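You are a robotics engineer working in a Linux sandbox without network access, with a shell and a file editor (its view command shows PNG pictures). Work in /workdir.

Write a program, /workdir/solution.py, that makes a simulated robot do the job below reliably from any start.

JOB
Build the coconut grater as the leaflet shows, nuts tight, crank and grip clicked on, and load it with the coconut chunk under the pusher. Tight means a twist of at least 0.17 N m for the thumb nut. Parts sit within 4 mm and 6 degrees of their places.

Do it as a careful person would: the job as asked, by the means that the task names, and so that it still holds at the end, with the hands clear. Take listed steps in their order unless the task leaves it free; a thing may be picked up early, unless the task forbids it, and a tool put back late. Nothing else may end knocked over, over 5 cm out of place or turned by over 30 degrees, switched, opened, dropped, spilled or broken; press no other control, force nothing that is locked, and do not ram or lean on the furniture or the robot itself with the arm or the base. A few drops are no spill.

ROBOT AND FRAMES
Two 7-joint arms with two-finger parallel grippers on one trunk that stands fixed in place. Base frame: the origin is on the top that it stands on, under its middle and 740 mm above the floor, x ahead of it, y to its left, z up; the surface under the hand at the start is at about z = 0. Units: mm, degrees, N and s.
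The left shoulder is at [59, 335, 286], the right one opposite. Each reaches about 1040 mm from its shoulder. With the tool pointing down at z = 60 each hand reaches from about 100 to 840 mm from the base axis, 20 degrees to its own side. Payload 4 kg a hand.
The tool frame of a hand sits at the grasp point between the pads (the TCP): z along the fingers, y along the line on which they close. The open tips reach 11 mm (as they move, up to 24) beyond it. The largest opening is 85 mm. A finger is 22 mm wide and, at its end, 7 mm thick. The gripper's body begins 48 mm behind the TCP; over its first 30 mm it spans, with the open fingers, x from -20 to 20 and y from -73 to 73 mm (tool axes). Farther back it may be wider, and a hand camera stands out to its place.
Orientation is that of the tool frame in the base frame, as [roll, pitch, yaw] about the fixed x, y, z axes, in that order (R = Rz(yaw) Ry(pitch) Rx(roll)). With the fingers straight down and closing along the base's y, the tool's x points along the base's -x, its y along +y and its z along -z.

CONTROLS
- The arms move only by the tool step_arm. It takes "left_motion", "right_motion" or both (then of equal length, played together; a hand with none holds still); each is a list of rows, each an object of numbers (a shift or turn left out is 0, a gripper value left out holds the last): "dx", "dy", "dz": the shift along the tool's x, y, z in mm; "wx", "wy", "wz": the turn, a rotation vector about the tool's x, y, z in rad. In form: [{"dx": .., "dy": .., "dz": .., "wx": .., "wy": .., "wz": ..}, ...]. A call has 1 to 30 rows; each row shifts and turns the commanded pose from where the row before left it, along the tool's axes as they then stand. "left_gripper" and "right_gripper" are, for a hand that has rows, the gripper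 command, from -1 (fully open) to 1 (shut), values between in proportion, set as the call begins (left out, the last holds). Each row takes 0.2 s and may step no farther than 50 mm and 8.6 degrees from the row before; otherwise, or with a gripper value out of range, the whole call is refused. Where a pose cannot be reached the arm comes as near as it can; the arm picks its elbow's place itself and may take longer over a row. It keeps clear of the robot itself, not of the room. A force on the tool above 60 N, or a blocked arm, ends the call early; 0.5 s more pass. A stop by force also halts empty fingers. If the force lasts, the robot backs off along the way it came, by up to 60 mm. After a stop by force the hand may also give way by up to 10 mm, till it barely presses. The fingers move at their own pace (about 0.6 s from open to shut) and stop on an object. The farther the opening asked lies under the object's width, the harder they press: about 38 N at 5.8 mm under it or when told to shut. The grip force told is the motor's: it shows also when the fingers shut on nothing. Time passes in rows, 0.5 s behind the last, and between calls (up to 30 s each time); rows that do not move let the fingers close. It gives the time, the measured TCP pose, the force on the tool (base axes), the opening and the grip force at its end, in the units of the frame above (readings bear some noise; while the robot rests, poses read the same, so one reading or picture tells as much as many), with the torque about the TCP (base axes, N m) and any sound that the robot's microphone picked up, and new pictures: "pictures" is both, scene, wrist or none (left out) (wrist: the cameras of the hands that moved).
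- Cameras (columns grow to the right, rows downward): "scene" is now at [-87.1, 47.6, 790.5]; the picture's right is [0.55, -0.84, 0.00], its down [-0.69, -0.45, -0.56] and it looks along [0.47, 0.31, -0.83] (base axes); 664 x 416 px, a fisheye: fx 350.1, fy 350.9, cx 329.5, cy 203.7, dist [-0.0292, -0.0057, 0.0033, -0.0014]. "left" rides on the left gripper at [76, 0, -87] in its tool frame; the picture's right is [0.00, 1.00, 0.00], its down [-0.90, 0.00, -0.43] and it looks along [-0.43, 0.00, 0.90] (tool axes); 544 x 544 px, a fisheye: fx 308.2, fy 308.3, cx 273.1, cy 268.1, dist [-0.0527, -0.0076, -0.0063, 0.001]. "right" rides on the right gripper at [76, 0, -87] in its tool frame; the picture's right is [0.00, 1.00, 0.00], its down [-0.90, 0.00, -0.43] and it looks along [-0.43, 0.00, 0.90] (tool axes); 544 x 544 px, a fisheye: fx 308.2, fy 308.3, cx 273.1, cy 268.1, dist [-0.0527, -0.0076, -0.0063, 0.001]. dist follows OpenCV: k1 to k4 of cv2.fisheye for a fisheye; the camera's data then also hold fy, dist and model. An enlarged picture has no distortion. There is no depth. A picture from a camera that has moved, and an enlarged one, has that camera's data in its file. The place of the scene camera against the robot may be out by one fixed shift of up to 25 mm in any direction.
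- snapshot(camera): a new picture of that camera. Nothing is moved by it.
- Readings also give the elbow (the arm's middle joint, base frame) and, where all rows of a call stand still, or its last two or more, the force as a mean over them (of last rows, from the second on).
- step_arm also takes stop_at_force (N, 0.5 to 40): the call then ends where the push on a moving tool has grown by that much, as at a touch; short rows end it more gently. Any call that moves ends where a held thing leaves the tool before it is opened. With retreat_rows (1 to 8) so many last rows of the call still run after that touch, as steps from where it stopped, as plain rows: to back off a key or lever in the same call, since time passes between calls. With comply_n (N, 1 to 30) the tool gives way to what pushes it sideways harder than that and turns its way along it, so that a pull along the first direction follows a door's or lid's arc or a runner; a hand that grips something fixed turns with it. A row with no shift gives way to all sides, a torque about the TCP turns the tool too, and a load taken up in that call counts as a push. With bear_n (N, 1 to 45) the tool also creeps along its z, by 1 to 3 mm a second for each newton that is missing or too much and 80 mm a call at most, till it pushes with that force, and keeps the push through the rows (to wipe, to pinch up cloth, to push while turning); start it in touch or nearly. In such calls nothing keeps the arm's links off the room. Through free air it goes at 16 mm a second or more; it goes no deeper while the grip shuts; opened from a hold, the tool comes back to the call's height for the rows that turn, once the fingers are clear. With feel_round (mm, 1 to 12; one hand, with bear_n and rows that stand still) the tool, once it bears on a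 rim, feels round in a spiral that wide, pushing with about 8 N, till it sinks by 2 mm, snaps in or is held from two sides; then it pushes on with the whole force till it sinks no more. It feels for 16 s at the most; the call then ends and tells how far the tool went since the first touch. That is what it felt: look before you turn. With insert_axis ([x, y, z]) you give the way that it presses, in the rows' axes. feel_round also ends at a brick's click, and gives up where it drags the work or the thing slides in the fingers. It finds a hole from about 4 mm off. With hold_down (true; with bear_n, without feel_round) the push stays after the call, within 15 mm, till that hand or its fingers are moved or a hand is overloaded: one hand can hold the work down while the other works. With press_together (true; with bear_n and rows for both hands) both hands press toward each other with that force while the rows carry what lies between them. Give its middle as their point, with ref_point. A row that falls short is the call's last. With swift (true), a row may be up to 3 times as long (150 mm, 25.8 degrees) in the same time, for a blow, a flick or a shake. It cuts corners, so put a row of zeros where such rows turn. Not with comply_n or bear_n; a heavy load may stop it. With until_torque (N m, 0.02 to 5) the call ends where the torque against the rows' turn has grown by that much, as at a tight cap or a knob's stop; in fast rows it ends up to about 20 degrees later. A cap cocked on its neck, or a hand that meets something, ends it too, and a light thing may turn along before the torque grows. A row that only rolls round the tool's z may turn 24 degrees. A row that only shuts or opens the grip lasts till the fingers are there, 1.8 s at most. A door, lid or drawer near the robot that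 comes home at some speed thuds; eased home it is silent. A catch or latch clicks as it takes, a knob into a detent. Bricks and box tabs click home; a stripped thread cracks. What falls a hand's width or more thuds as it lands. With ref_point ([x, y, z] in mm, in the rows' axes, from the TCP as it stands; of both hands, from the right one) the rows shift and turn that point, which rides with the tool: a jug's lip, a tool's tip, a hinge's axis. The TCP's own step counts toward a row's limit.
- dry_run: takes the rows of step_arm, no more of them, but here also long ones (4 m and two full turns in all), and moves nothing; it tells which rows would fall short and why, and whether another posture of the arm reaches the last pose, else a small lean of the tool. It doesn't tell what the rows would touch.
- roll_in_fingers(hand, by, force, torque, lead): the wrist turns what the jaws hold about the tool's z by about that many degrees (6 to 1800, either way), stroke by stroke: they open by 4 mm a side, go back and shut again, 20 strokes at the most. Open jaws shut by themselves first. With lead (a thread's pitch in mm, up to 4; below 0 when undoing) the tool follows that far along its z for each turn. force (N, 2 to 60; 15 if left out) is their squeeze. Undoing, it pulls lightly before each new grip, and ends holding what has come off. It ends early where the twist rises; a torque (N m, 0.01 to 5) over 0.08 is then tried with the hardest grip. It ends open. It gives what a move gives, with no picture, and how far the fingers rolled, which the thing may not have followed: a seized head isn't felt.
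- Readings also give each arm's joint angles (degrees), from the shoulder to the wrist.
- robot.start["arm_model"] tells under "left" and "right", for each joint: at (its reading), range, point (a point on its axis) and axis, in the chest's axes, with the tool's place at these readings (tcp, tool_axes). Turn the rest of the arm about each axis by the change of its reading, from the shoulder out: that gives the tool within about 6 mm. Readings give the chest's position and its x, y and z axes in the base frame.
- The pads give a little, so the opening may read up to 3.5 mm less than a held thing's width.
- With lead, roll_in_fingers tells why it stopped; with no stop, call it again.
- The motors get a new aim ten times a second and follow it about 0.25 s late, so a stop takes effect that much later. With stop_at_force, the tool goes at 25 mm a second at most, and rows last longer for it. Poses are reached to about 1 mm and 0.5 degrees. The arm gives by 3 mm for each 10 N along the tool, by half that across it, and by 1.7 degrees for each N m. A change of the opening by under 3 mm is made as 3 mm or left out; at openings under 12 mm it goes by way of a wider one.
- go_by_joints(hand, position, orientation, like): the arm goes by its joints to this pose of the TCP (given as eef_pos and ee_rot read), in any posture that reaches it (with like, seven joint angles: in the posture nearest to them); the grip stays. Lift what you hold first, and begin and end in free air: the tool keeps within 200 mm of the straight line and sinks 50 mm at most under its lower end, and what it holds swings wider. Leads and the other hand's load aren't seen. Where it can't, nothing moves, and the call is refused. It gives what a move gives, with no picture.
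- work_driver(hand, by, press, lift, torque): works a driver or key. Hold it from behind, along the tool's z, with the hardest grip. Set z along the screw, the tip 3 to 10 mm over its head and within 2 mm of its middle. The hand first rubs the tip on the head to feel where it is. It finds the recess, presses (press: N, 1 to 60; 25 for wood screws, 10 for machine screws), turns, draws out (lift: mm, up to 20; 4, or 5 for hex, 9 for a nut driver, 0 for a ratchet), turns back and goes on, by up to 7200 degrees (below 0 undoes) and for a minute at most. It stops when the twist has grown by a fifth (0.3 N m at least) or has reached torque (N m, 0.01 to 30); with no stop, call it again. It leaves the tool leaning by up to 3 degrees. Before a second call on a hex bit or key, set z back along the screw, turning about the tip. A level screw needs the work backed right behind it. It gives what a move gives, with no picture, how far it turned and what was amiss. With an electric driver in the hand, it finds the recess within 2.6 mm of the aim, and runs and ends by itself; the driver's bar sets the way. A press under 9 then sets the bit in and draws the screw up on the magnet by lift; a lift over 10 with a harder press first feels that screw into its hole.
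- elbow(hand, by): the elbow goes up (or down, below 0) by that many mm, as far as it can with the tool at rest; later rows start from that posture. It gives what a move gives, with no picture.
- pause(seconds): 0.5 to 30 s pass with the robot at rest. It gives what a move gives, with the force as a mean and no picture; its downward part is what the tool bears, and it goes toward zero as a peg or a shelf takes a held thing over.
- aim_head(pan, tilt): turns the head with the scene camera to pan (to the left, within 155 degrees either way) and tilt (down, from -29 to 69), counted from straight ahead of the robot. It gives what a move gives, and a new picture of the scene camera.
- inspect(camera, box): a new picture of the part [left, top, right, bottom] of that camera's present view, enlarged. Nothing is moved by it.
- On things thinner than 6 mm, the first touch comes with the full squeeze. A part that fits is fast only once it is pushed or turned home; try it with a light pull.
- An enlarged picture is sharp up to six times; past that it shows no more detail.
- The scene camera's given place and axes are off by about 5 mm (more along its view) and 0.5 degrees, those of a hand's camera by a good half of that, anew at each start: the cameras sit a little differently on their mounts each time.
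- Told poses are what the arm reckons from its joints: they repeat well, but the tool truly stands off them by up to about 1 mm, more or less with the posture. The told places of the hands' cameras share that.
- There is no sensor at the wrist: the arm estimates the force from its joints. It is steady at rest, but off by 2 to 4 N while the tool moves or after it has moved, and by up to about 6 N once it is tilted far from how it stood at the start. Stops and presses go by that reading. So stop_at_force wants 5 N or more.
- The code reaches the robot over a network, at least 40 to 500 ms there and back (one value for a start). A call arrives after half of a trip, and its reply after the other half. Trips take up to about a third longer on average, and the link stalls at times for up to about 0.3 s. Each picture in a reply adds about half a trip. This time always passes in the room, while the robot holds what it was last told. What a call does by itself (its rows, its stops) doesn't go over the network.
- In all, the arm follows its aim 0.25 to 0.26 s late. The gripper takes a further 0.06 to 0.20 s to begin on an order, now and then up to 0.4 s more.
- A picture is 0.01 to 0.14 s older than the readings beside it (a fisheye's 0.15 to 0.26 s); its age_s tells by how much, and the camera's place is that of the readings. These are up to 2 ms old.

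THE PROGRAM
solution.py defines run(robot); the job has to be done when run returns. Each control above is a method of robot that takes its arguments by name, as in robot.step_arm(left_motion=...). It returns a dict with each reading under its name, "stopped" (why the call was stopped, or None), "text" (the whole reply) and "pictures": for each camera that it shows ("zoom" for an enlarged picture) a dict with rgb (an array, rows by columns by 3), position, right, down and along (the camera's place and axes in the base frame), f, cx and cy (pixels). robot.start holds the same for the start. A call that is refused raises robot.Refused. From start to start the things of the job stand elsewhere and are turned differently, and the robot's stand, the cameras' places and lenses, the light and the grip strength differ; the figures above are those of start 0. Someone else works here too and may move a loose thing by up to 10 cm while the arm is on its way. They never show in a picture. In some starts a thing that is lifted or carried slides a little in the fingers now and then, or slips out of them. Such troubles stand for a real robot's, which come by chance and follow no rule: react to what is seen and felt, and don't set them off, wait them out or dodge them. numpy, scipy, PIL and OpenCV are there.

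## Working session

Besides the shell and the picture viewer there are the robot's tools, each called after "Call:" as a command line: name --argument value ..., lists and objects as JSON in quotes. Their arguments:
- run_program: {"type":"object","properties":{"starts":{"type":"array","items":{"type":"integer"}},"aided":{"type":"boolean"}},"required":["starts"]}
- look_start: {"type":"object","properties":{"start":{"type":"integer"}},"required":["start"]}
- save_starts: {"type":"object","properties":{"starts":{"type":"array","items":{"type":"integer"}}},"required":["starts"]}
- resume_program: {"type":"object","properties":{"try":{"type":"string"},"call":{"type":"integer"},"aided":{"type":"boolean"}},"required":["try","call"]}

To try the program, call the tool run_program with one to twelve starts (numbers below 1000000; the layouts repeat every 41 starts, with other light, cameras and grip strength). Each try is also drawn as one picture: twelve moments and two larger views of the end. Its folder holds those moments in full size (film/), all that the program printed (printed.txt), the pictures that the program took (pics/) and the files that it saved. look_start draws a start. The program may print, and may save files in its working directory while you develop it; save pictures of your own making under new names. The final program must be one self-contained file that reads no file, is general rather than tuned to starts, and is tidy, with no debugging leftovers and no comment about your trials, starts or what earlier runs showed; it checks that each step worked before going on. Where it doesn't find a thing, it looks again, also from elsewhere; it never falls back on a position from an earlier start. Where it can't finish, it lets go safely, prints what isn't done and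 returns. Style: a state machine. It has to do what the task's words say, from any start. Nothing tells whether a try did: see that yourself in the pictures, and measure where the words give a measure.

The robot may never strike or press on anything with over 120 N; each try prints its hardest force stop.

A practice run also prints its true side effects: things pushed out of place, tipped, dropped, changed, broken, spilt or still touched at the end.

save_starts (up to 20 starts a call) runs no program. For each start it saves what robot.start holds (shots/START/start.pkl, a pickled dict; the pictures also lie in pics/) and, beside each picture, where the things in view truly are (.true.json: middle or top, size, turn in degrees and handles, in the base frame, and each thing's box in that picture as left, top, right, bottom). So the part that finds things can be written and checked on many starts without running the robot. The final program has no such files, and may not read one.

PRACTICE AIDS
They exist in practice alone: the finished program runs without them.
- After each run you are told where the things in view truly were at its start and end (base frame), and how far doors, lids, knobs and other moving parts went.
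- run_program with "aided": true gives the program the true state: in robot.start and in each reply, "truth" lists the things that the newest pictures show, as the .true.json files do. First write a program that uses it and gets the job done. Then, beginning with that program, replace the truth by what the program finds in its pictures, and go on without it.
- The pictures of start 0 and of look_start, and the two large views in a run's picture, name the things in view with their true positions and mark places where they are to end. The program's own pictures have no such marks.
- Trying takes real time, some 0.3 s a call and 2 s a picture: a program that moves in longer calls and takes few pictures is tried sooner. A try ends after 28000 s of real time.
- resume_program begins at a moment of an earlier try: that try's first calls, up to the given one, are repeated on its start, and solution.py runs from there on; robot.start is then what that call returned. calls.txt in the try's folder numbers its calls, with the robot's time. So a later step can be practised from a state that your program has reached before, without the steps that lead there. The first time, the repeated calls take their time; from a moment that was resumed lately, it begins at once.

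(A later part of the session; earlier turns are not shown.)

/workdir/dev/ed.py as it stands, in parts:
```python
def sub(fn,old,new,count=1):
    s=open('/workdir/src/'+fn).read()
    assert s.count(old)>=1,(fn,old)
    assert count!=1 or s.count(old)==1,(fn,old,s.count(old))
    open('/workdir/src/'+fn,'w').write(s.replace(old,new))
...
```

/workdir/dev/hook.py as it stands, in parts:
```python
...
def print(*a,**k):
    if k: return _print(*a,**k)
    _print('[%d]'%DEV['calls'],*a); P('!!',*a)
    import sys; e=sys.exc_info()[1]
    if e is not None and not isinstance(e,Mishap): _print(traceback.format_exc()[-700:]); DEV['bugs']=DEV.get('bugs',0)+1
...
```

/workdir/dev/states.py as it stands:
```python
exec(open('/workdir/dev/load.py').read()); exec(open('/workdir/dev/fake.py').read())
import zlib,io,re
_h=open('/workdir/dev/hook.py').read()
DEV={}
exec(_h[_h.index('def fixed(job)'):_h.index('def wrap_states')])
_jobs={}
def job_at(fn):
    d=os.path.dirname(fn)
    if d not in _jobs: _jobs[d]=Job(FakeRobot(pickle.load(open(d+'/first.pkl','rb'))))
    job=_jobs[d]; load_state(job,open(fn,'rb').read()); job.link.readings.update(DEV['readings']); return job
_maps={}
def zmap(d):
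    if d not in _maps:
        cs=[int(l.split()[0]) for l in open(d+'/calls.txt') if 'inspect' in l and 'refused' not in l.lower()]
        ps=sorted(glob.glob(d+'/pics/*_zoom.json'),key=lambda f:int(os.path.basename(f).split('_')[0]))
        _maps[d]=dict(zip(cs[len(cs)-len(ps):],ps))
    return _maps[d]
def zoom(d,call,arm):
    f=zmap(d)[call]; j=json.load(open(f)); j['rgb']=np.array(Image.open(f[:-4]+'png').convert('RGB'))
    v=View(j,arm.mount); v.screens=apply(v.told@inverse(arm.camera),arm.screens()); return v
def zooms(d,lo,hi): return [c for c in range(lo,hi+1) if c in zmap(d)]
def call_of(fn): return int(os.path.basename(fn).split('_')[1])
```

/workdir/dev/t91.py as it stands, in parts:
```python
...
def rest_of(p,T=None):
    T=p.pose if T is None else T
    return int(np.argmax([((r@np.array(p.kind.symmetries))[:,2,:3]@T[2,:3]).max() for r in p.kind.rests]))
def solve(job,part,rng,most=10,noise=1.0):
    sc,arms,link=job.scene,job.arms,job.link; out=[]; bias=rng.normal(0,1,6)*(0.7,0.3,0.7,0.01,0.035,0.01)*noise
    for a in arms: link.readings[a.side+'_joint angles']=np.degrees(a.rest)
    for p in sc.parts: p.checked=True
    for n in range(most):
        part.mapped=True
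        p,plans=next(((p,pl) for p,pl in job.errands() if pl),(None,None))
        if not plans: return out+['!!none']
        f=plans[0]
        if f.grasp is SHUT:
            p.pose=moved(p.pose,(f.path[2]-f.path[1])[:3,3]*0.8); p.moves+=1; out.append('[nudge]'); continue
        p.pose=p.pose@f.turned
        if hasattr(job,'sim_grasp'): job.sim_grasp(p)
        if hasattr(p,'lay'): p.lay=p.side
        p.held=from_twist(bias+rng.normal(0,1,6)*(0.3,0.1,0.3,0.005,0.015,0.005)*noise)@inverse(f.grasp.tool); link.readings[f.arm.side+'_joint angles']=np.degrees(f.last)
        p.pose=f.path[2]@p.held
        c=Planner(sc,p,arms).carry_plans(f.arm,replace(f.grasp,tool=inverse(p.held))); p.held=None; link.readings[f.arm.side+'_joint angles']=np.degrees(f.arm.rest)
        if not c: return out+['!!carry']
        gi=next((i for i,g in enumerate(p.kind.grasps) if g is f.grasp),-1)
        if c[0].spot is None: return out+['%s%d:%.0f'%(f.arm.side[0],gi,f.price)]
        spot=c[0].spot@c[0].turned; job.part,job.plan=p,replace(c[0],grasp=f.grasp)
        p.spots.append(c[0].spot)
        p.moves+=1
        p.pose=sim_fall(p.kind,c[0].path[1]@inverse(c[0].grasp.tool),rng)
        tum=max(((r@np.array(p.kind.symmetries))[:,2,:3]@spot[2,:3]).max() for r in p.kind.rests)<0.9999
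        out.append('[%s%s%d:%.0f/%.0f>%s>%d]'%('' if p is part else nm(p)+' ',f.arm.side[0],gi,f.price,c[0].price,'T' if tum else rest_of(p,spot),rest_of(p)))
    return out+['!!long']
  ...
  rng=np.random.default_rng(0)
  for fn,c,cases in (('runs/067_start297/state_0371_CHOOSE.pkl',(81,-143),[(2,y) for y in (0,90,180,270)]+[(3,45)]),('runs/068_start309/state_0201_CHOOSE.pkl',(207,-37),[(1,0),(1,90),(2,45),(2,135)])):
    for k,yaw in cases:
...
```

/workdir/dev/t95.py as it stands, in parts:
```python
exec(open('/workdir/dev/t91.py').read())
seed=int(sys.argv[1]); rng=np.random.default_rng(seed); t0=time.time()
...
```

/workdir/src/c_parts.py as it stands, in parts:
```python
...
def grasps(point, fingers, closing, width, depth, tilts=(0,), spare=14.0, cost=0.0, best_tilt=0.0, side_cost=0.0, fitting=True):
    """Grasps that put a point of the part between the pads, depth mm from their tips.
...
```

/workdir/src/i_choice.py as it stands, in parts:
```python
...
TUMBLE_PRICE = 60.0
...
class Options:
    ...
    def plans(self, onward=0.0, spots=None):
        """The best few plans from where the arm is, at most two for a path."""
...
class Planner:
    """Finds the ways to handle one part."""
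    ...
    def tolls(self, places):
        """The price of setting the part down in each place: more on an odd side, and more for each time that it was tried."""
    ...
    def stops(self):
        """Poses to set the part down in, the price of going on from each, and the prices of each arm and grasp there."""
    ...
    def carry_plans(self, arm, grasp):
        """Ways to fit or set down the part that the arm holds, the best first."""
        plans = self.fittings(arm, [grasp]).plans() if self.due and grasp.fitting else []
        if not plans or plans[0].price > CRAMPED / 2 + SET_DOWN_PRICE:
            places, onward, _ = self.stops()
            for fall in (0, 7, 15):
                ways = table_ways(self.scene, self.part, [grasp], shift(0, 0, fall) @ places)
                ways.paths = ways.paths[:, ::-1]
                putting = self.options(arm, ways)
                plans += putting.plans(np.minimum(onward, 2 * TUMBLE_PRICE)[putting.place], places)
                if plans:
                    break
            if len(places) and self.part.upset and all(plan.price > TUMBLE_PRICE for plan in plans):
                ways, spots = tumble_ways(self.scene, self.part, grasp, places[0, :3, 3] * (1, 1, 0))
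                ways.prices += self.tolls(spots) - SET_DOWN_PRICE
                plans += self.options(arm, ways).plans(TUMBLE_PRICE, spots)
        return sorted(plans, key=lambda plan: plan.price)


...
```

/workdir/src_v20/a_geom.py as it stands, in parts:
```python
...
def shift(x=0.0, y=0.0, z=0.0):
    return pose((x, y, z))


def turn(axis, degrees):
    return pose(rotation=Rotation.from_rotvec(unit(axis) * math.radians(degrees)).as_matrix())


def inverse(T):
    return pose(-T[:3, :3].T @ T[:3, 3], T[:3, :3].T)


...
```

```bash
cd /workdir && cat > /tmp/e.py <<'E'
exec(open('/workdir/dev/ed.py').read())
sub('i_choice.py','''            places, onward, _ = self.stops()
            for fall in''','''            places, onward, _ = self.stops()
            onward = np.minimum(onward, 2 * TUMBLE_PRICE + self.tolls(places))
            for fall in''')
sub('i_choice.py','putting.plans(np.minimum(onward, 2 * TUMBLE_PRICE)[putting.place], places)','putting.plans(onward[putting.place], places)')
E
python3 /tmp/e.py; python3 dev/build.py dev e36.py && time python3 dev/smoke.py 2>&1 | tail -5
export OMP_NUM_THREADS=1 OPENBLAS_NUM_THREADS=1
python3 dev/t95.py 3 60 1 3 9 > /tmp/m1.txt 2>&1 & python3 dev/t95.py 4 60 7 4 > /tmp/m2.txt 2>&1; wait; cat /tmp/m1.txt /tmp/m2.txt
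python3 dev/build.py; python3 -m pyflakes solution.py 2>&1 | head -3; md5sum solution.py; cp solution.py dev/solution_v21.py; rm -rf src_v21; cp -r src src_v21; diff dev/solution_v20.py solution.py
```

```text
3456 lines
[649] Not done: pusher
[649] The grater is built and loaded.
crank  3 [l50:79/63>T>2][r44:13/12>2>2]r11:4 10s  
pin    1 [l38:80/76>T>0]l1:10 3s  
bowl   2 l5:2 1s  
crank  2 r5:6 0s  
bowl   1 [l13:77/60>T>0]l1:2 4s  
pin    1 [nut r0:8/7>0>0][l11:80/66>T>0]l1:9 10s  
crank  2 [r5:15/10>0>0]l3:3 6s  
bowl   2 l1:2 1s  
crank  3 [r50:79/63>T>2][r45:13/11>2>2]r5:4 8s  
nut    2 [r12:13/12>0>0]l0:2 5s  
nut    1 [r20:31/24>2>2][r12:12/10>0>0]l0:3 9s  
cradle 6 r5:5 0s  
nut    3 [r18:21/19>2>2][l7:9/8>0>0]r0:2 10s  
cradle 8 [r121:15/11>0>0]r0:2 10s  
cradle 7 [r92:15/11>0>0]l1:2 10s  
cradle 5 [l21:10/9>0>0]l0:1 9s  
3243 lines
python3.13: No module named pyflakes
7b1f0acfbc93c5366d27774868d181e1  solution.py
398c398
<     paints: (colour, from which z on). downs: the sides that it can lie on, the usual ones first.
---
>     paints: (colour, from which z on). downs: the sides that it can lie on, the usual ones first, the shaky ones last.
410a411
>     shaky: int = 0
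417a419
>         self.steady_rests = self.rests[:len(self.rests) - self.shaky]
458c460
<             [-Z, Z, (0.84, 0, -0.55)], turned=True),
---
>             [-Z, Z, (0.84, 0, -0.55)], shaky=1, turned=True),
487,488c489,490
<             [-Z, *(np.multiply(down, (s, s, 1)) for down in (X, (0, 0.65, -0.76), (0.6, 0, 0.8), (0.84, 0, -0.55)) for s in both)],
<             twin=(turn(Z, 180), [(s, 0, 1.5) for s in both])),
---
>             [-Z, *(np.multiply(down, (s, s, 1)) for down in (X, (0.6, 0, 0.8), (0, 0.65, -0.76), (0.84, 0, -0.55)) for s in both)],
>             shaky=4, twin=(turn(Z, 180), [(s, 0, 1.5) for s in both])),
1625c1627
<     trace: where it was when it last went missing.
---
>     trace: where it was when it last went missing. spots: the poses in which it has been set down.
1653a1656
>     spots: list = field(default_factory=list)
1883a1887
> MOST_MOVES = 24
2099c2103
<     for _ in range(3):
---
>     for _ in range(3 if part.moves < 3 else 5):
2103c2107
<             for rest in part.kind.rests:
---
>             for rest in part.kind.steady_rests:
2159a2164,2172
>     def tolls(self, places):
>         """The price of setting the part down in each place: more on an odd side, and more for each time that it was tried."""
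>         kind = self.part.kind
>         odd = (places[:, 2, :3] @ np.array(kind.rests[:kind.usual])[:, 2, :3].T).max(1) < 0.99
>         apart = np.abs(places[:, None] - np.reshape(self.part.spots, (-1, 4, 4)))
>         same_side = (apart[..., 2, :3] < 0.1).all(2).sum(1)
>         same_place = (apart[..., :3, :] < (0.1, 0.1, 0.1, 40)).all((2, 3)).sum(1)
>         return SET_DOWN_PRICE + FAILURE_PRICE * (odd * (1 + same_side) / 2 + 3 * same_place)
> 
2167,2169c2180,2184
<         onward = SET_DOWN_PRICE + (there + fitting).min((0, 2))
<         again = (there + onward[:, None]).min(1, keepdims=True, initial=np.inf)
<         return places, SET_DOWN_PRICE + (there + np.minimum(fitting, again)).min((0, 2)), there
---
>         tolls, onward = self.tolls(places), np.full(len(places), np.inf)
>         for _ in range(4):
>             again = (there + onward[:, None]).min(1, keepdims=True, initial=np.inf)
>             onward = tolls + (there + np.minimum(fitting, again)).min((0, 2))
>         return places, onward, there
2204c2219
<         if self.part.moves > 8 or not np.isfinite(self.stops()[1]).any():
---
>         if self.part.moves >= MOST_MOVES or not np.isfinite(self.stops()[1]).any():
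2215a2231
>             onward = np.minimum(onward, 2 * TUMBLE_PRICE + self.tolls(places))
2220c2236
<                 plans += putting.plans(np.minimum(onward, 2 * TUMBLE_PRICE)[putting.place], places)
---
>                 plans += putting.plans(onward[putting.place], places)
2224a2241
>                 ways.prices += self.tolls(spots) - SET_DOWN_PRICE
2947a2965
>         part.spots.append(self.plan.spot)
2952c2970
<         return State.CHOOSE if self.mishaps < self.MOST_MISHAPS and part.moves < 10 else State.FINISH
---
>         return State.CHOOSE if self.mishaps < self.MOST_MISHAPS and part.moves < MOST_MOVES else State.FINISH
real	0m5.742s
user	0m9.260s
sys	0m0.299s
```

```bash
cd /workdir && cat > dev/t96.py <<'E'
exec(open('/workdir/dev/t91.py').read())
job=job_at('runs/068_start309/state_0201_CHOOSE.pkl'); sc,arms=job.scene,job.arms; part=sc.due
for a in arms: job.link.readings[a.side+'_joint angles']=np.degrees(a.rest)
for gi,side,dz,ry in ((0,1,6,0),(1,1,6,0),(0,1,6,12),(1,0,6,-12),(0,0,10,35),(1,1,10,-35)):
    g=part.kind.grasps[gi]; held=shift(0,0,dz)@shift(0,0,10)@turn(Y,ry)@shift(0,0,-10)@inverse(g.tool); part.held=held
    c=Planner(sc,part,arms).carry_plans(arms[side],replace(g,tool=inverse(held),fitting=False))
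    print(gi,side,dz,ry,[(rest_of(part,p.spot),round(p.price),p.spot[:2,3].round().tolist()) for p in c[:3]])
E
time python3 dev/t96.py
```

```text
0 1 6 0 [(0, 7, [207.0, -18.0]), (0, 7, [207.0, -18.0]), (0, 8, [207.0, -18.0])]
1 1 6 0 [(0, 7, [207.0, -18.0]), (0, 7, [207.0, -18.0]), (0, 7, [207.0, -18.0])]
0 1 6 12 [(0, 7, [207.0, -18.0]), (0, 7, [207.0, -18.0]), (0, 7, [207.0, -18.0])]
1 0 6 -12 [(0, 7, [207.0, -18.0]), (0, 7, [207.0, -18.0]), (0, 8, [207.0, -18.0])]
0 0 10 35 [(0, 8, [207.0, -18.0]), (0, 8, [207.0, -18.0]), (0, 9, [81.0, -144.0])]
1 1 10 -35 [(0, 8, [207.0, -18.0]), (0, 8, [207.0, -18.0]), (0, 8, [207.0, -18.0])]
real	0m29.208s
user	0m28.944s
sys	0m0.456s
```

Call:
run_program --starts '[543,555,602,603,604,605,606,607,608,609,610,611]'

```text
start 543: the program ran to its end; ended at 1308 s after 664 calls; force stops 0; side effects: none; picture: runs/077_start543/film.png
truly, at the start (base frame, mm): green grater base middle [426.0, 280.0, 23.0], turned -79.0 degrees; white catch bowl middle [485.0, 497.0, 21.0], turned -174.0 degrees; square post middle [465.0, 94.0, 51.0], turned -87.0 degrees; lock pin middle [405.0, 53.0, 9.0], turned -11.0 degrees; drum cradle middle [380.0, 497.0, 35.0], turned -12.0 degrees; grater drum middle [137.0, 175.0, 46.0], turned -163.0 degrees; feed hood middle [185.0, 485.0, 39.0], turned 124.0 degrees; coconut chunk middle [367.0, 142.0, 12.0], turned -164.0 degrees; wooden pusher middle [239.0, 57.0, 35.0], turned 124.0 degrees; thumb nut middle [278.0, 130.0, 12.0], turned -86.0 degrees; thumb nut middle [473.0, 38.0, 12.0], turned -58.0 degrees; grater crank middle [240.0, 241.0, 11.0], turned -45.0 degrees; crank grip middle [323.0, 65.0, 11.0], turned -130.0 degrees; brass top nut middle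 [380.0, -120.0, 11.0], turned -90.0 degrees; rusty cone middle [450.0, -120.0, 26.0], turned -90.0 degrees; scrap tin middle [260.0, -155.0, 11.0], turned -90.0 degrees
truly, at the end (base frame, mm): green grater base middle [426.0, 280.0, 23.0], turned -79.0 degrees; white catch bowl middle [419.0, 312.0, 37.0], turned -44.0 degrees; square post middle [433.0, 241.0, 67.0], turned -79.0 degrees; lock pin middle [424.0, 240.0, 32.0], turned -80.0 degrees; drum cradle middle [434.0, 242.0, 136.0], turned -79.0 degrees; grater drum middle [436.0, 228.0, 151.0], turned -169.0 degrees; feed hood middle [433.0, 240.0, 190.0], turned -79.0 degrees; coconut chunk middle [431.0, 239.0, 187.0], turned -167.0 degrees; wooden pusher middle [431.0, 241.0, 234.0], turned -169.0 degrees; thumb nut middle [379.0, 231.0, 171.0], turned -55.0 degrees; thumb nut middle [489.0, 252.0, 171.0], turned -5.0 degrees; grater crank middle [445.0, 181.0, 118.0], turned -177.0 degrees; crank grip middle [448.0, 165.0, 83.0], turned 11.0 degrees
The grater is built and loaded.

start 555: the program ran to its end; ended at 1638 s after 816 calls; force stops 0; side effects: none; picture: runs/077_start555/film.png
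truly, at the start (base frame, mm): green grater base middle [438.0, 191.0, 23.0], turned -105.0 degrees; white catch bowl middle [453.0, 472.0, 21.0], turned 97.0 degrees; square post middle [471.0, 382.0, 51.0], turned 94.0 degrees; lock pin middle [75.0, 101.0, 9.0], turned 34.0 degrees; drum cradle middle [240.0, 286.0, 35.0], turned -88.0 degrees; grater drum middle [354.0, 0.0, 46.0], turned -135.0 degrees; feed hood middle [284.0, 428.0, 39.0], turned 94.0 degrees; coconut chunk middle [524.0, 385.0, 12.0], turned -178.0 degrees; wooden pusher middle [416.0, -78.0, 35.0], turned 90.0 degrees; thumb nut middle [323.0, 169.0, 12.0], turned 108.0 degrees; thumb nut middle [428.0, -8.0, 12.0], turned 4.0 degrees; grater crank middle [252.0, 178.0, 11.0], turned 93.0 degrees; crank grip middle [176.0, 175.0, 11.0], turned 32.0 degrees; rusty cone middle [450.0, -170.0, 26.0], turned -90.0 degrees; brass top nut middle [380.0, -170.0, 11.0], turned -90.0 degrees; coconut grater leaflet middle [677.0, 217.0, 133.0], turned -89.0 degrees
truly, at the end (base frame, mm): green grater base middle [438.0, 191.0, 23.0], turned -105.0 degrees; white catch bowl middle [446.0, 223.0, 37.0], turned 116.0 degrees; square post middle [428.0, 152.0, 67.0], turned 75.0 degrees; lock pin middle [419.0, 155.0, 32.0], turned -106.0 degrees; drum cradle middle [427.0, 152.0, 136.0], turned -106.0 degrees; grater drum middle [424.0, 139.0, 150.0], turned 164.0 degrees; feed hood middle [427.0, 152.0, 190.0], turned -105.0 degrees; coconut chunk middle [427.0, 152.0, 187.0], turned -15.0 degrees; wooden pusher middle [426.0, 151.0, 234.0], turned -15.0 degrees; thumb nut middle [373.0, 167.0, 171.0], turned -136.0 degrees; thumb nut middle [481.0, 137.0, 171.0], turned 101.0 degrees;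 grater crank middle [410.0, 93.0, 117.0], turned 149.0 degrees; crank grip middle [405.0, 78.0, 82.0], turned -17.0 degrees
grasp: the grater drum is not between the fingers
lift: the left arm did not get through (stopped in row 8 (left hand): the held thing left the tool; the commanded pose is now the measured one)
lift: the right arm did not get through (stopped in row 9 (right hand): the held thing left the tool; the commanded pose is now the measured one)
carry: the right arm was stopped on its way (stopped (right hand): the held thing left the tool; the commanded pose is now the measured one)
The grater is built and loaded.

start 602: the program ran to its end; ended at 1686 s after 737 calls; force stops 0; side effects: none; picture: runs/077_start602/film.png
truly, at the start (base frame, mm): green grater base middle [395.0, 123.0, 23.0], turned -84.0 degrees; white catch bowl middle [406.0, 416.0, 21.0], turned 68.0 degrees; square post middle [503.0, 11.0, 51.0], turned -68.0 degrees; lock pin middle [312.0, -53.0, 9.0], turned 161.0 degrees; drum cradle middle [453.0, 293.0, 35.0], turned -87.0 degrees; grater drum middle [231.0, 53.0, 46.0], turned 160.0 degrees; feed hood middle [188.0, 403.0, 39.0], turned 96.0 degrees; coconut chunk middle [542.0, 154.0, 12.0], turned 98.0 degrees; wooden pusher middle [249.0, -15.0, 35.0], turned -97.0 degrees; thumb nut middle [358.0, -150.0, 12.0], turned -145.0 degrees; thumb nut middle [298.0, -125.0, 12.0], turned 45.0 degrees; grater crank middle [199.0, -120.0, 11.0], turned -172.0 degrees; crank grip middle [457.0, -68.0, 11.0], turned 53.0 degrees; brass top nut middle [380.0, -220.0, 11.0], turned -90.0 degrees; rusty cone middle [450.0, -220.0, 26.0], turned -90.0 degrees; pimento mill middle [400.0, -330.0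, 81.0], turned -90.0 degrees
truly, at the end (base frame, mm): green grater base middle [395.0, 123.0, 23.0], turned -84.0 degrees; white catch bowl middle [392.0, 156.0, 37.0], turned 103.0 degrees; square post middle [399.0, 84.0, 67.0], turned -84.0 degrees; lock pin middle [389.0, 82.0, 32.0], turned -84.0 degrees; drum cradle middle [398.0, 84.0, 136.0], turned -85.0 degrees; grater drum middle [400.0, 70.0, 150.0], turned -175.0 degrees; feed hood middle [398.0, 83.0, 190.0], turned -84.0 degrees; coconut chunk middle [399.0, 87.0, 187.0], turned 99.0 degrees; wooden pusher middle [396.0, 83.0, 234.0], turned -85.0 degrees; thumb nut middle [342.0, 79.0, 171.0], turned 176.0 degrees; thumb nut middle [454.0, 89.0, 171.0], turned -11.0 degrees; grater crank middle [406.0, 22.0, 117.0], turned 8.0 degrees; crank grip middle [410.0, 6.0, 82.0], turned 4.0 degrees
grasp: the thumb nut is not between the fingers
lift: the left arm did not get through (stopped in row 7 (left hand): the held thing left the tool; the commanded pose is now the measured one)
lift: the right arm did not get through (stopped in row 6 (right hand): the held thing left the tool; the commanded pose is now the measured one)
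insert: the thumb nut stopped 9 mm short of its seat
The grater is built and loaded.

start 603: the program ran to its end; ended at 1112 s after 474 calls; force stops 0; side effects: grater cradle on the floor; picture: runs/077_start603/film.png
truly, at the start (base frame, mm): green grater base middle [371.0, 251.0, 23.0], turned -4.0 degrees; white catch bowl middle [501.0, 499.0, 21.0], turned 19.0 degrees; square post middle [505.0, 278.0, 51.0], turned -85.0 degrees; lock pin middle [520.0, 110.0, 9.0], turned 163.0 degrees; drum cradle middle [387.0, 389.0, 35.0], turned -89.0 degrees; grater drum middle [246.0, 46.0, 46.0], turned 16.0 degrees; feed hood middle [359.0, 482.0, 39.0], turned -89.0 degrees; coconut chunk middle [317.0, 17.0, 12.0], turned -11.0 degrees; wooden pusher middle [237.0, 324.0, 35.0], turned 9.0 degrees; thumb nut middle [376.0, 2.0, 12.0], turned -136.0 degrees; thumb nut middle [126.0, 77.0, 12.0], turned -132.0 degrees; grater crank middle [460.0, 30.0, 11.0], turned 7.0 degrees; crank grip middle [325.0, 141.0, 11.0], turned -11.0 degrees; rusty cone middle [450.0, -70.0, 26.0], turned -90.0 degrees; brass top nut middle [380.0, -70.0, 11.0], turned -90.0 degrees; pimento mill middle [400.0, -180.0, 81.0], turned -90.0 degrees
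truly, at the end (base frame, mm): green grater base middle [371.0, 251.0, 23.0], turned -4.0 degrees; white catch bowl middle [338.0, 255.0, 37.0], turned -167.0 degrees; square post middle [411.0, 249.0, 67.0], turned -4.0 degrees; lock pin middle [410.0, 240.0, 32.0], turned -4.0 degrees; grater drum middle [246.0, 46.0, 46.0], turned 16.0 degrees; feed hood middle [359.0, 482.0, 39.0], turned -89.0 degrees; coconut chunk middle [317.0, 17.0, 12.0], turned -11.0 degrees; wooden pusher middle [237.0, 324.0, 35.0], turned 9.0 degrees; thumb nut middle [376.0, 2.0, 12.0], turned -136.0 degrees; thumb nut middle [126.0, 77.0, 12.0], turned -132.0 degrees; grater crank middle [460.0, 30.0, 11.0], turned 7.0 degrees; crank grip middle [325.0, 141.0, 11.0], turned -11.0 degrees
lift: the left arm did not get through (stopped in row 5 (left hand): the held thing left the tool; the commanded pose is now the measured one)
approach: there is no way to the post
lift: the right arm did not get through (stopped in row 8 (right hand): the held thing left the tool; the commanded pose is now the measured one)
carry: the left arm was stopped on its way (stopped (left hand): the held thing left the tool; the commanded pose is now the measured one)
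lift: the left arm did not get through (stopped in row 6 (left hand): the held thing left the tool; the commanded pose is now the measured one)
Not done: drum cradle, grater drum, feed hood, thumb nut, thumb nut, crank, crank grip, coconut chunk, pusher

start 604: the program ran to its end; ended at 1512 s after 749 calls; force stops 0; side effects: none; picture: runs/077_start604/film.png
truly, at the start (base frame, mm): green grater base middle [486.0, 153.0, 23.0], turned 91.0 degrees; white catch bowl middle [430.0, 424.0, 21.0], turned 7.0 degrees; square post middle [372.0, 180.0, 51.0], turned -80.0 degrees; lock pin middle [167.0, 200.0, 9.0], turned -68.0 degrees; drum cradle middle [374.0, 304.0, 35.0], turned 94.0 degrees; grater drum middle [320.0, 81.0, 46.0], turned 75.0 degrees; feed hood middle [279.0, 449.0, 39.0], turned 115.0 degrees; coconut chunk middle [129.0, 129.0, 12.0], turned -67.0 degrees; wooden pusher middle [132.0, -71.0, 35.0], turned -86.0 degrees; thumb nut middle [236.0, 315.0, 12.0], turned 72.0 degrees; thumb nut middle [326.0, 239.0, 12.0], turned -111.0 degrees; grater crank middle [384.0, -38.0, 11.0], turned 173.0 degrees; crank grip middle [287.0, 176.0, 11.0], turned 1.0 degrees; brass top nut middle [380.0, -170.0, 11.0], turned -90.0 degrees; rusty cone middle [450.0, -170.0, 26.0], turned -90.0 degrees; scrap tin middle [260.0, -205.0, 11.0], turned -90.0 degrees
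truly, at the end (base frame, mm): green grater base middle [460.0, 148.0, 23.0], turned 112.0 degrees; white catch bowl middle [471.0, 118.0, 37.0], turned 30.0 degrees; square post middle [445.0, 185.0, 67.0], turned -68.0 degrees; lock pin middle [453.0, 189.0, 32.0], turned 112.0 degrees; drum cradle middle [445.0, 185.0, 136.0], turned 112.0 degrees; grater drum middle [440.0, 197.0, 151.0], turned 22.0 degrees; feed hood middle [445.0, 186.0, 190.0], turned 112.0 degrees; coconut chunk middle [448.0, 187.0, 187.0], turned -156.0 degrees; wooden pusher middle [447.0, 187.0, 234.0], turned -158.0 degrees; thumb nut middle [497.0, 206.0, 171.0], turned 108.0 degrees; thumb nut middle [393.0, 164.0, 171.0], turned -112.0 degrees; grater crank middle [423.0, 241.0, 118.0], turned 11.0 degrees; crank grip middle [417.0, 256.0, 83.0], turned 22.0 degrees
The grater is built and loaded.

start 605: the program ran to its end; ended at 1476 s after 658 calls; force stops 0; side effects: none; picture: runs/077_start605/film.png
truly, at the start (base frame, mm): green grater base middle [421.0, 105.0, 23.0], turned -103.0 degrees; white catch bowl middle [508.0, 342.0, 21.0], turned 129.0 degrees; square post middle [404.0, 290.0, 51.0], turned -140.0 degrees; lock pin middle [144.0, -73.0, 9.0], turned -137.0 degrees; drum cradle middle [199.0, 327.0, 35.0], turned -70.0 degrees; grater drum middle [244.0, -54.0, 46.0], turned 69.0 degrees; feed hood middle [200.0, 142.0, 39.0], turned 10.0 degrees; coconut chunk middle [534.0, 217.0, 12.0], turned 39.0 degrees; wooden pusher middle [545.0, 53.0, 35.0], turned -72.0 degrees; thumb nut middle [338.0, -96.0, 12.0], turned -166.0 degrees; thumb nut middle [274.0, 143.0, 12.0], turned -88.0 degrees; grater crank middle [455.0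, -64.0, 11.0], turned 145.0 degrees; crank grip middle [540.0, -73.0, 11.0], turned -106.0 degrees; rusty cone middle [450.0, -220.0, 26.0], turned -90.0 degrees; brass top nut middle [380.0, -220.0, 11.0], turned -90.0 degrees; pimento mill middle [400.0, -330.0, 81.0], turned -90.0 degrees
truly, at the end (base frame, mm): green grater base middle [421.0, 105.0, 23.0], turned -103.0 degrees; white catch bowl middle [427.0, 137.0, 37.0], turned 180.0 degrees; square post middle [413.0, 65.0, 67.0], turned -103.0 degrees; lock pin middle [403.0, 67.0, 32.0], turned -102.0 degrees; drum cradle middle [413.0, 66.0, 136.0], turned -103.0 degrees; grater drum middle [410.0, 52.0, 151.0], turned 168.0 degrees; feed hood middle [412.0, 65.0, 190.0], turned -103.0 degrees; coconut chunk middle [412.0, 66.0, 188.0], turned -12.0 degrees; wooden pusher middle [410.0, 64.0, 234.0], turned -103.0 degrees; thumb nut middle [468.0, 53.0, 171.0], turned -140.0 degrees; thumb nut middle [359.0, 78.0, 171.0], turned -144.0 degrees; grater crank middle [399.0, 6.0, 117.0], turned 134.0 degrees; crank grip middle [395.0, -9.0, 82.0], turned -14.0 degrees
grasp: the catch bowl is not where it was
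The grater is built and loaded.

start 606: the program ran to its end; ended at 1355 s after 680 calls; force stops 0; side effects: none; picture: runs/077_start606/film.png
truly, at the start (base frame, mm): green grater base middle [370.0, 195.0, 23.0], turned -90.0 degrees; white catch bowl middle [245.0, 473.0, 21.0], turned -91.0 degrees; square post middle [440.0, 361.0, 51.0], turned -11.0 degrees; lock pin middle [242.0, 49.0, 9.0], turned 103.0 degrees; drum cradle middle [220.0, 354.0, 35.0], turned 92.0 degrees; grater drum middle [172.0, -86.0, 46.0], turned 102.0 degrees; feed hood middle [117.0, 156.0, 39.0], turned -61.0 degrees; coconut chunk middle [466.0, 81.0, 12.0], turned 94.0 degrees; wooden pusher middle [401.0, 63.0, 35.0], turned 117.0 degrees; thumb nut middle [368.0, 12.0, 12.0], turned 97.0 degrees; thumb nut middle [319.0, 42.0, 12.0], turned 162.0 degrees; grater crank middle [421.0, -82.0, 11.0], turned 41.0 degrees; crank grip middle [142.0, 289.0, 11.0], turned -170.0 degrees; rusty cone middle [400.0, -170.0, 26.0], turned -90.0 degrees; brass top nut middle [330.0, -170.0, 11.0], turned -90.0 degrees; coconut grater leaflet middle [598.0, 197.0, 133.0], turned -91.0 degrees
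truly, at the end (base frame, mm): green grater base middle [370.0, 195.0, 23.0], turned -90.0 degrees; white catch bowl middle [371.0, 230.0, 37.0], turned -32.0 degrees; square post middle [370.0, 155.0, 67.0], turned -89.0 degrees; lock pin middle [361.0, 155.0, 32.0], turned -89.0 degrees; drum cradle middle [371.0, 156.0, 136.0], turned -89.0 degrees; grater drum middle [371.0, 142.0, 151.0], turned -178.0 degrees; feed hood middle [370.0, 155.0, 190.0], turned -88.0 degrees; coconut chunk middle [374.0, 156.0, 187.0], turned -179.0 degrees; wooden pusher middle [372.0, 156.0, 234.0], turned -88.0 degrees; thumb nut middle [427.0, 157.0, 171.0], turned 136.0 degrees; thumb nut middle [315.0, 155.0, 171.0], turned 119.0 degrees; grater crank middle [371.0, 93.0, 117.0], turned 97.0 degrees; crank grip middle [372.0, 78.0, 82.0], turned -178.0 degrees
The grater is built and loaded.

start 607: the program ran to its end; ended at 1299 s after 657 calls; force stops 0; side effects: none; picture: runs/077_start607/film.png
truly, at the start (base frame, mm): green grater base middle [370.0, 263.0, 23.0], turned 5.0 degrees; white catch bowl middle [483.0, 516.0, 21.0], turned -108.0 degrees; square post middle [379.0, 560.0, 51.0], turned 176.0 degrees; lock pin middle [223.0, 242.0, 9.0], turned 150.0 degrees; drum cradle middle [476.0, 383.0, 35.0], turned 85.0 degrees; grater drum middle [521.0, 262.0, 46.0], turned 159.0 degrees; feed hood middle [313.0, 436.0, 39.0], turned 83.0 degrees; coconut chunk middle [198.0, 497.0, 12.0], turned 162.0 degrees; wooden pusher middle [189.0, 54.0, 35.0], turned 173.0 degrees; thumb nut middle [252.0, 29.0, 12.0], turned 176.0 degrees; thumb nut middle [303.0, 46.0, 12.0], turned 73.0 degrees; grater crank middle [424.0,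 -3.0, 11.0], turned 174.0 degrees; crank grip middle [407.0, 140.0, 11.0], turned 152.0 degrees; brass top nut middle [380.0, -120.0, 11.0], turned -90.0 degrees; rusty cone middle [450.0, -120.0, 26.0], turned -90.0 degrees; scrap tin middle [260.0, -155.0, 11.0], turned -90.0 degrees
truly, at the end (base frame, mm): green grater base middle [370.0, 263.0, 23.0], turned 5.0 degrees; white catch bowl middle [337.0, 261.0, 37.0], turned -132.0 degrees; square post middle [411.0, 267.0, 67.0], turned -175.0 degrees; lock pin middle [411.0, 258.0, 32.0], turned 6.0 degrees; drum cradle middle [410.0, 267.0, 136.0], turned 6.0 degrees; grater drum middle [424.0, 268.0, 151.0], turned -84.0 degrees; feed hood middle [411.0, 266.0, 190.0], turned 5.0 degrees; wooden pusher middle [412.0, 265.0, 234.0], turned -85.0 degrees; thumb nut middle [416.0, 211.0, 171.0], turned -114.0 degrees; thumb nut middle [405.0, 323.0, 171.0], turned 141.0 degrees; grater crank middle [473.0, 271.0, 118.0], turned -85.0 degrees; crank grip middle [489.0, 271.0, 83.0], turned 96.0 degrees
The grater is built and loaded.

start 608: the program ran to its end; ended at 1516 s after 669 calls; force stops 0; side effects: none; picture: runs/077_start608/film.png
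truly, at the start (base frame, mm): green grater base middle [449.0, 106.0, 23.0], turned -80.0 degrees; white catch bowl middle [423.0, 349.0, 21.0], turned 75.0 degrees; square post middle [556.0, 148.0, 51.0], turned 92.0 degrees; lock pin middle [142.0, -134.0, 9.0], turned -74.0 degrees; drum cradle middle [120.0, 174.0, 35.0], turned 0.0 degrees; grater drum middle [344.0, -88.0, 46.0], turned 115.0 degrees; feed hood middle [207.0, 399.0, 39.0], turned 76.0 degrees; coconut chunk middle [306.0, 86.0, 12.0], turned -80.0 degrees; wooden pusher middle [332.0, 188.0, 35.0], turned -59.0 degrees; thumb nut middle [155.0, -45.0, 12.0], turned -96.0 degrees; thumb nut middle [265.0, 169.0, 12.0], turned -15.0 degrees; grater crank middle [210.0, 73.0, 11.0], turned 175.0 degrees; crank grip middle [296.0, 287.0, 11.0], turned 112.0 degrees; brass top nut middle [380.0, -220.0, 11.0], turned -90.0 degrees; rusty cone middle [450.0, -220.0, 26.0], turned -90.0 degrees; coconut grater leaflet middle [684.0, 180.0, 133.0], turned -90.0 degrees
truly, at the end (base frame, mm): green grater base middle [449.0, 106.0, 23.0], turned -80.0 degrees; white catch bowl middle [444.0, 137.0, 37.0], turned 116.0 degrees; square post middle [456.0, 66.0, 67.0], turned 100.0 degrees; lock pin middle [446.0, 65.0, 32.0], turned -79.0 degrees; drum cradle middle [456.0, 67.0, 136.0], turned -80.0 degrees; grater drum middle [458.0, 53.0, 151.0], turned -170.0 degrees; feed hood middle [456.0, 66.0, 190.0], turned -80.0 degrees; coconut chunk middle [457.0, 65.0, 188.0], turned -81.0 degrees; wooden pusher middle [458.0, 65.0, 234.0], turned -80.0 degrees; thumb nut middle [511.0, 77.0, 171.0], turned -90.0 degrees; thumb nut middle [401.0, 57.0, 171.0], turned -112.0 degrees; grater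 crank middle [467.0, 6.0, 117.0], turned 30.0 degrees; crank grip middle [471.0, -9.0, 82.0], turned 7.0 degrees
grasp: the grater drum is not between the fingers
The grater is built and loaded.

start 609: the program ran to its end; ended at 1397 s after 718 calls; force stops 0; side effects: none; picture: runs/077_start609/film.png
truly, at the start (base frame, mm): green grater base middle [400.0, 104.0, 23.0], turned 180.0 degrees; white catch bowl middle [464.0, 341.0, 21.0], turned 17.0 degrees; square post middle [366.0, 264.0, 51.0], turned 143.0 degrees; lock pin middle [167.0, -96.0, 9.0], turned -131.0 degrees; drum cradle middle [146.0, 174.0, 35.0], turned 170.0 degrees; grater drum middle [356.0, -194.0, 46.0], turned -32.0 degrees; feed hood middle [217.0, 323.0, 39.0], turned -55.0 degrees; coconut chunk middle [180.0, -15.0, 12.0], turned -113.0 degrees; wooden pusher middle [451.0, -28.0, 35.0], turned -67.0 degrees; thumb nut middle [365.0, -57.0, 12.0], turned -180.0 degrees; thumb nut middle [275.0, -40.0, 12.0], turned -27.0 degrees; grater crank middle [457.0, -174.0, 11.0], turned 41.0 degrees; crank grip middle [368.0, 205.0, 11.0], turned 34.0 degrees; coconut grater leaflet middle [634.0, 130.0, 133.0], turned -90.0 degrees; rusty cone middle [400.0, -270.0, 26.0], turned -90.0 degrees; brass top nut middle [330.0, -270.0, 11.0], turned -90.0 degrees
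truly, at the end (base frame, mm): green grater base middle [400.0, 104.0, 23.0], turned 180.0 degrees; white catch bowl middle [433.0, 104.0, 37.0], turned 167.0 degrees; square post middle [359.0, 104.0, 67.0], turned 180.0 degrees; drum cradle middle [360.0, 104.0, 136.0], turned 180.0 degrees; grater drum middle [346.0, 104.0, 151.0], turned 90.0 degrees; feed hood middle [359.0, 105.0, 190.0], turned 180.0 degrees; coconut chunk middle [359.0, 104.0, 187.0], turned -90.0 degrees; wooden pusher middle [358.0, 106.0, 234.0], turned -90.0 degrees; thumb nut middle [360.0, 160.0, 171.0], turned -135.0 degrees; thumb nut middle [359.0, 48.0, 171.0], turned 26.0 degrees; grater crank middle [297.0, 104.0, 117.0], turned -86.0 degrees; crank grip middle [282.0, 103.0, 82.0], turned -90.0 degrees
insert: the thumb nut stopped 9 mm short of its seat
grasp: the coconut chunk is not between the fingers
The grater is built and loaded.

start 610: the program ran to its end; ended at 1642 s after 729 calls; force stops 0; side effects: none; picture: runs/077_start610/film.png
truly, at the start (base frame, mm): green grater base middle [415.0, 163.0, 23.0], turned 90.0 degrees; white catch bowl middle [507.0, 406.0, 21.0], turned 46.0 degrees; square post middle [332.0, 464.0, 51.0], turned 84.0 degrees; lock pin middle [229.0, 147.0, 9.0], turned 164.0 degrees; drum cradle middle [124.0, 142.0, 35.0], turned 94.0 degrees; grater drum middle [160.0, -13.0, 46.0], turned 96.0 degrees; feed hood middle [233.0, 326.0, 39.0], turned -63.0 degrees; coconut chunk middle [381.0, 406.0, 12.0], turned 130.0 degrees; wooden pusher middle [246.0, -20.0, 35.0], turned 28.0 degrees; thumb nut middle [367.0, 32.0, 12.0], turned -106.0 degrees; thumb nut middle [412.0, -62.0, 12.0], turned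 -32.0 degrees; grater crank middle [342.0, -132.0, 11.0], turned -119.0 degrees; crank grip middle [341.0, -41.0, 11.0], turned -96.0 degrees; brass top nut middle [380.0, -220.0, 11.0], turned -90.0 degrees; rusty cone middle [450.0, -220.0, 26.0], turned -90.0 degrees; coconut grater leaflet middle [684.0, 180.0, 133.0], turned -90.0 degrees
truly, at the end (base frame, mm): green grater base middle [415.0, 163.0, 23.0], turned 90.0 degrees; white catch bowl middle [414.0, 132.0, 37.0], turned 75.0 degrees; square post middle [415.0, 203.0, 67.0], turned 90.0 degrees; lock pin middle [424.0, 203.0, 32.0], turned -90.0 degrees; drum cradle middle [415.0, 203.0, 136.0], turned 90.0 degrees; grater drum middle [415.0, 213.0, 150.0], turned 179.0 degrees; feed hood middle [415.0, 203.0, 190.0], turned 90.0 degrees; coconut chunk middle [414.0, 203.0, 187.0], turned -91.0 degrees; wooden pusher middle [414.0, 202.0, 234.0], turned 90.0 degrees; thumb nut middle [471.0, 203.0, 171.0], turned 26.0 degrees; thumb nut middle [359.0, 203.0, 171.0], turned 48.0 degrees; grater crank middle [415.0, 262.0, 117.0], turned -159.0 degrees; crank grip middle [415.0, 277.0, 82.0], turned 1.0 degrees
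lift: the right arm did not get through (stopped in row 7 (right hand): the held thing left the tool; the commanded pose is now the measured one)
carry: the left arm was stopped on its way (stopped (left hand): the held thing left the tool; the commanded pose is now the measured one)
The grater is built and loaded.

start 611: the program ran to its end; ended at 1374 s after 682 calls; force stops 0; side effects: none; picture: runs/077_start611/film.png
truly, at the start (base frame, mm): green grater base middle [395.0, 211.0, 23.0], turned -93.0 degrees; white catch bowl middle [490.0, 523.0, 21.0], turned 167.0 degrees; square post middle [495.0, 139.0, 51.0], turned 11.0 degrees; lock pin middle [299.0, 369.0, 9.0], turned 178.0 degrees; drum cradle middle [203.0, 390.0, 35.0], turned -49.0 degrees; grater drum middle [349.0, 25.0, 46.0], turned -88.0 degrees; feed hood middle [380.0, 486.0, 39.0], turned 4.0 degrees; coconut chunk middle [440.0, 349.0, 12.0], turned 104.0 degrees; wooden pusher middle [284.0, 126.0, 35.0], turned 54.0 degrees; thumb nut middle [227.0, -44.0, 12.0], turned 101.0 degrees; thumb nut middle [282.0, -61.0, 12.0], turned -174.0 degrees; grater crank middle [489.0, 15.0, 11.0], turned -42.0 degrees; crank grip middle [389.0, 364.0, 11.0], turned 66.0 degrees; rusty cone middle [450.0, -120.0, 26.0], turned -90.0 degrees; brass top nut middle [380.0, -120.0, 11.0], turned -90.0 degrees; pimento mill middle [400.0, -230.0, 81.0], turned -90.0 degrees
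truly, at the end (base frame, mm): green grater base middle [395.0, 211.0, 23.0], turned -93.0 degrees; white catch bowl middle [396.0, 244.0, 37.0], turned -44.0 degrees; square post middle [393.0, 171.0, 67.0], turned 87.0 degrees; lock pin middle [384.0, 172.0, 32.0], turned -93.0 degrees; drum cradle middle [393.0, 172.0, 136.0], turned -93.0 degrees; grater drum middle [393.0, 159.0, 150.0], turned 176.0 degrees; feed hood middle [393.0, 172.0, 190.0], turned -93.0 degrees; coconut chunk middle [395.0, 172.0, 187.0], turned 88.0 degrees; wooden pusher middle [394.0, 172.0, 234.0], turned 177.0 degrees; thumb nut middle [449.0, 169.0, 171.0], turned -102.0 degrees; thumb nut middle [337.0, 174.0, 171.0], turned 141.0 degrees; grater crank middle [391.0, 111.0, 117.0], turned 17.0 degrees; crank grip middle [391.0, 95.0, 82.0], turned -3.0 degrees
insert: the feed hood stopped 6 mm short of its seat
The grater is built and loaded.
```

```bash
cd /workdir && python3 - <<'E'
import numpy as np
D={543:((426,280,-79),(433,240),(431,239,-167)),555:((438,191,-105),(427,152),(427,152,-15)),602:((395,123,-84),(398,83),(399,87,99)),604:((460,148,112),(445,186),(448,187,-156)),605:((421,105,-103),(412,65),(412,66,-12)),606:((370,195,-90),(370,155),(374,156,-179)),608:((449,106,-80),(456,66),(457,65,-81)),609:((400,104,180),(359,105),(359,104,-90)),610:((415,163,90),(415,203),(414,203,-91)),611:((395,211,-93),(393,172),(395,172,88))}
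for s,(b,h,c) in D.items():
    a=np.radians(b[2]); R=np.array([[np.cos(a),-np.sin(a)],[np.sin(a),np.cos(a)]]); o=(np.array(c[:2])-b[:2])@R-(40,0); oh=(np.array(c[:2])-h)@R
    print(s,'from ideal',o.round(1),'%.1f'%np.linalg.norm(o),'from hood',oh.round(1),'%.1f'%np.linalg.norm(oh),'yaw',(c[2]-b[2]+45)%90-45)
E
```

```text
543 from ideal [ 1.2 -2.9] 3.2 from hood [ 0.6 -2.2] 2.2 yaw 2
555 from ideal [ 0.5 -0.5] 0.7 from hood [0. 0.] 0.0 yaw 0
602 from ideal [-3.8  0.2] 3.8 from hood [-3.9  1.4] 4.1 yaw 3
604 from ideal [ 0.7 -3.5] 3.5 from hood [-0.2 -3.2] 3.2 yaw 2
605 from ideal [0. 0.] 0.0 from hood [-1.  -0.2] 1.0 yaw 1
606 from ideal [-1.  4.] 4.1 from hood [-1.  4.] 4.1 yaw 1
608 from ideal [1.8 0.8] 1.9 from hood [1.2 0.8] 1.4 yaw -1
609 from ideal [1. 0.] 1.0 from hood [-0.  1.] 1.0 yaw 0
610 from ideal [0. 1.] 1.0 from hood [-0.  1.] 1.0 yaw -1
611 from ideal [-1.1  2. ] 2.3 from hood [-0.1  2. ] 2.0 yaw 1
```

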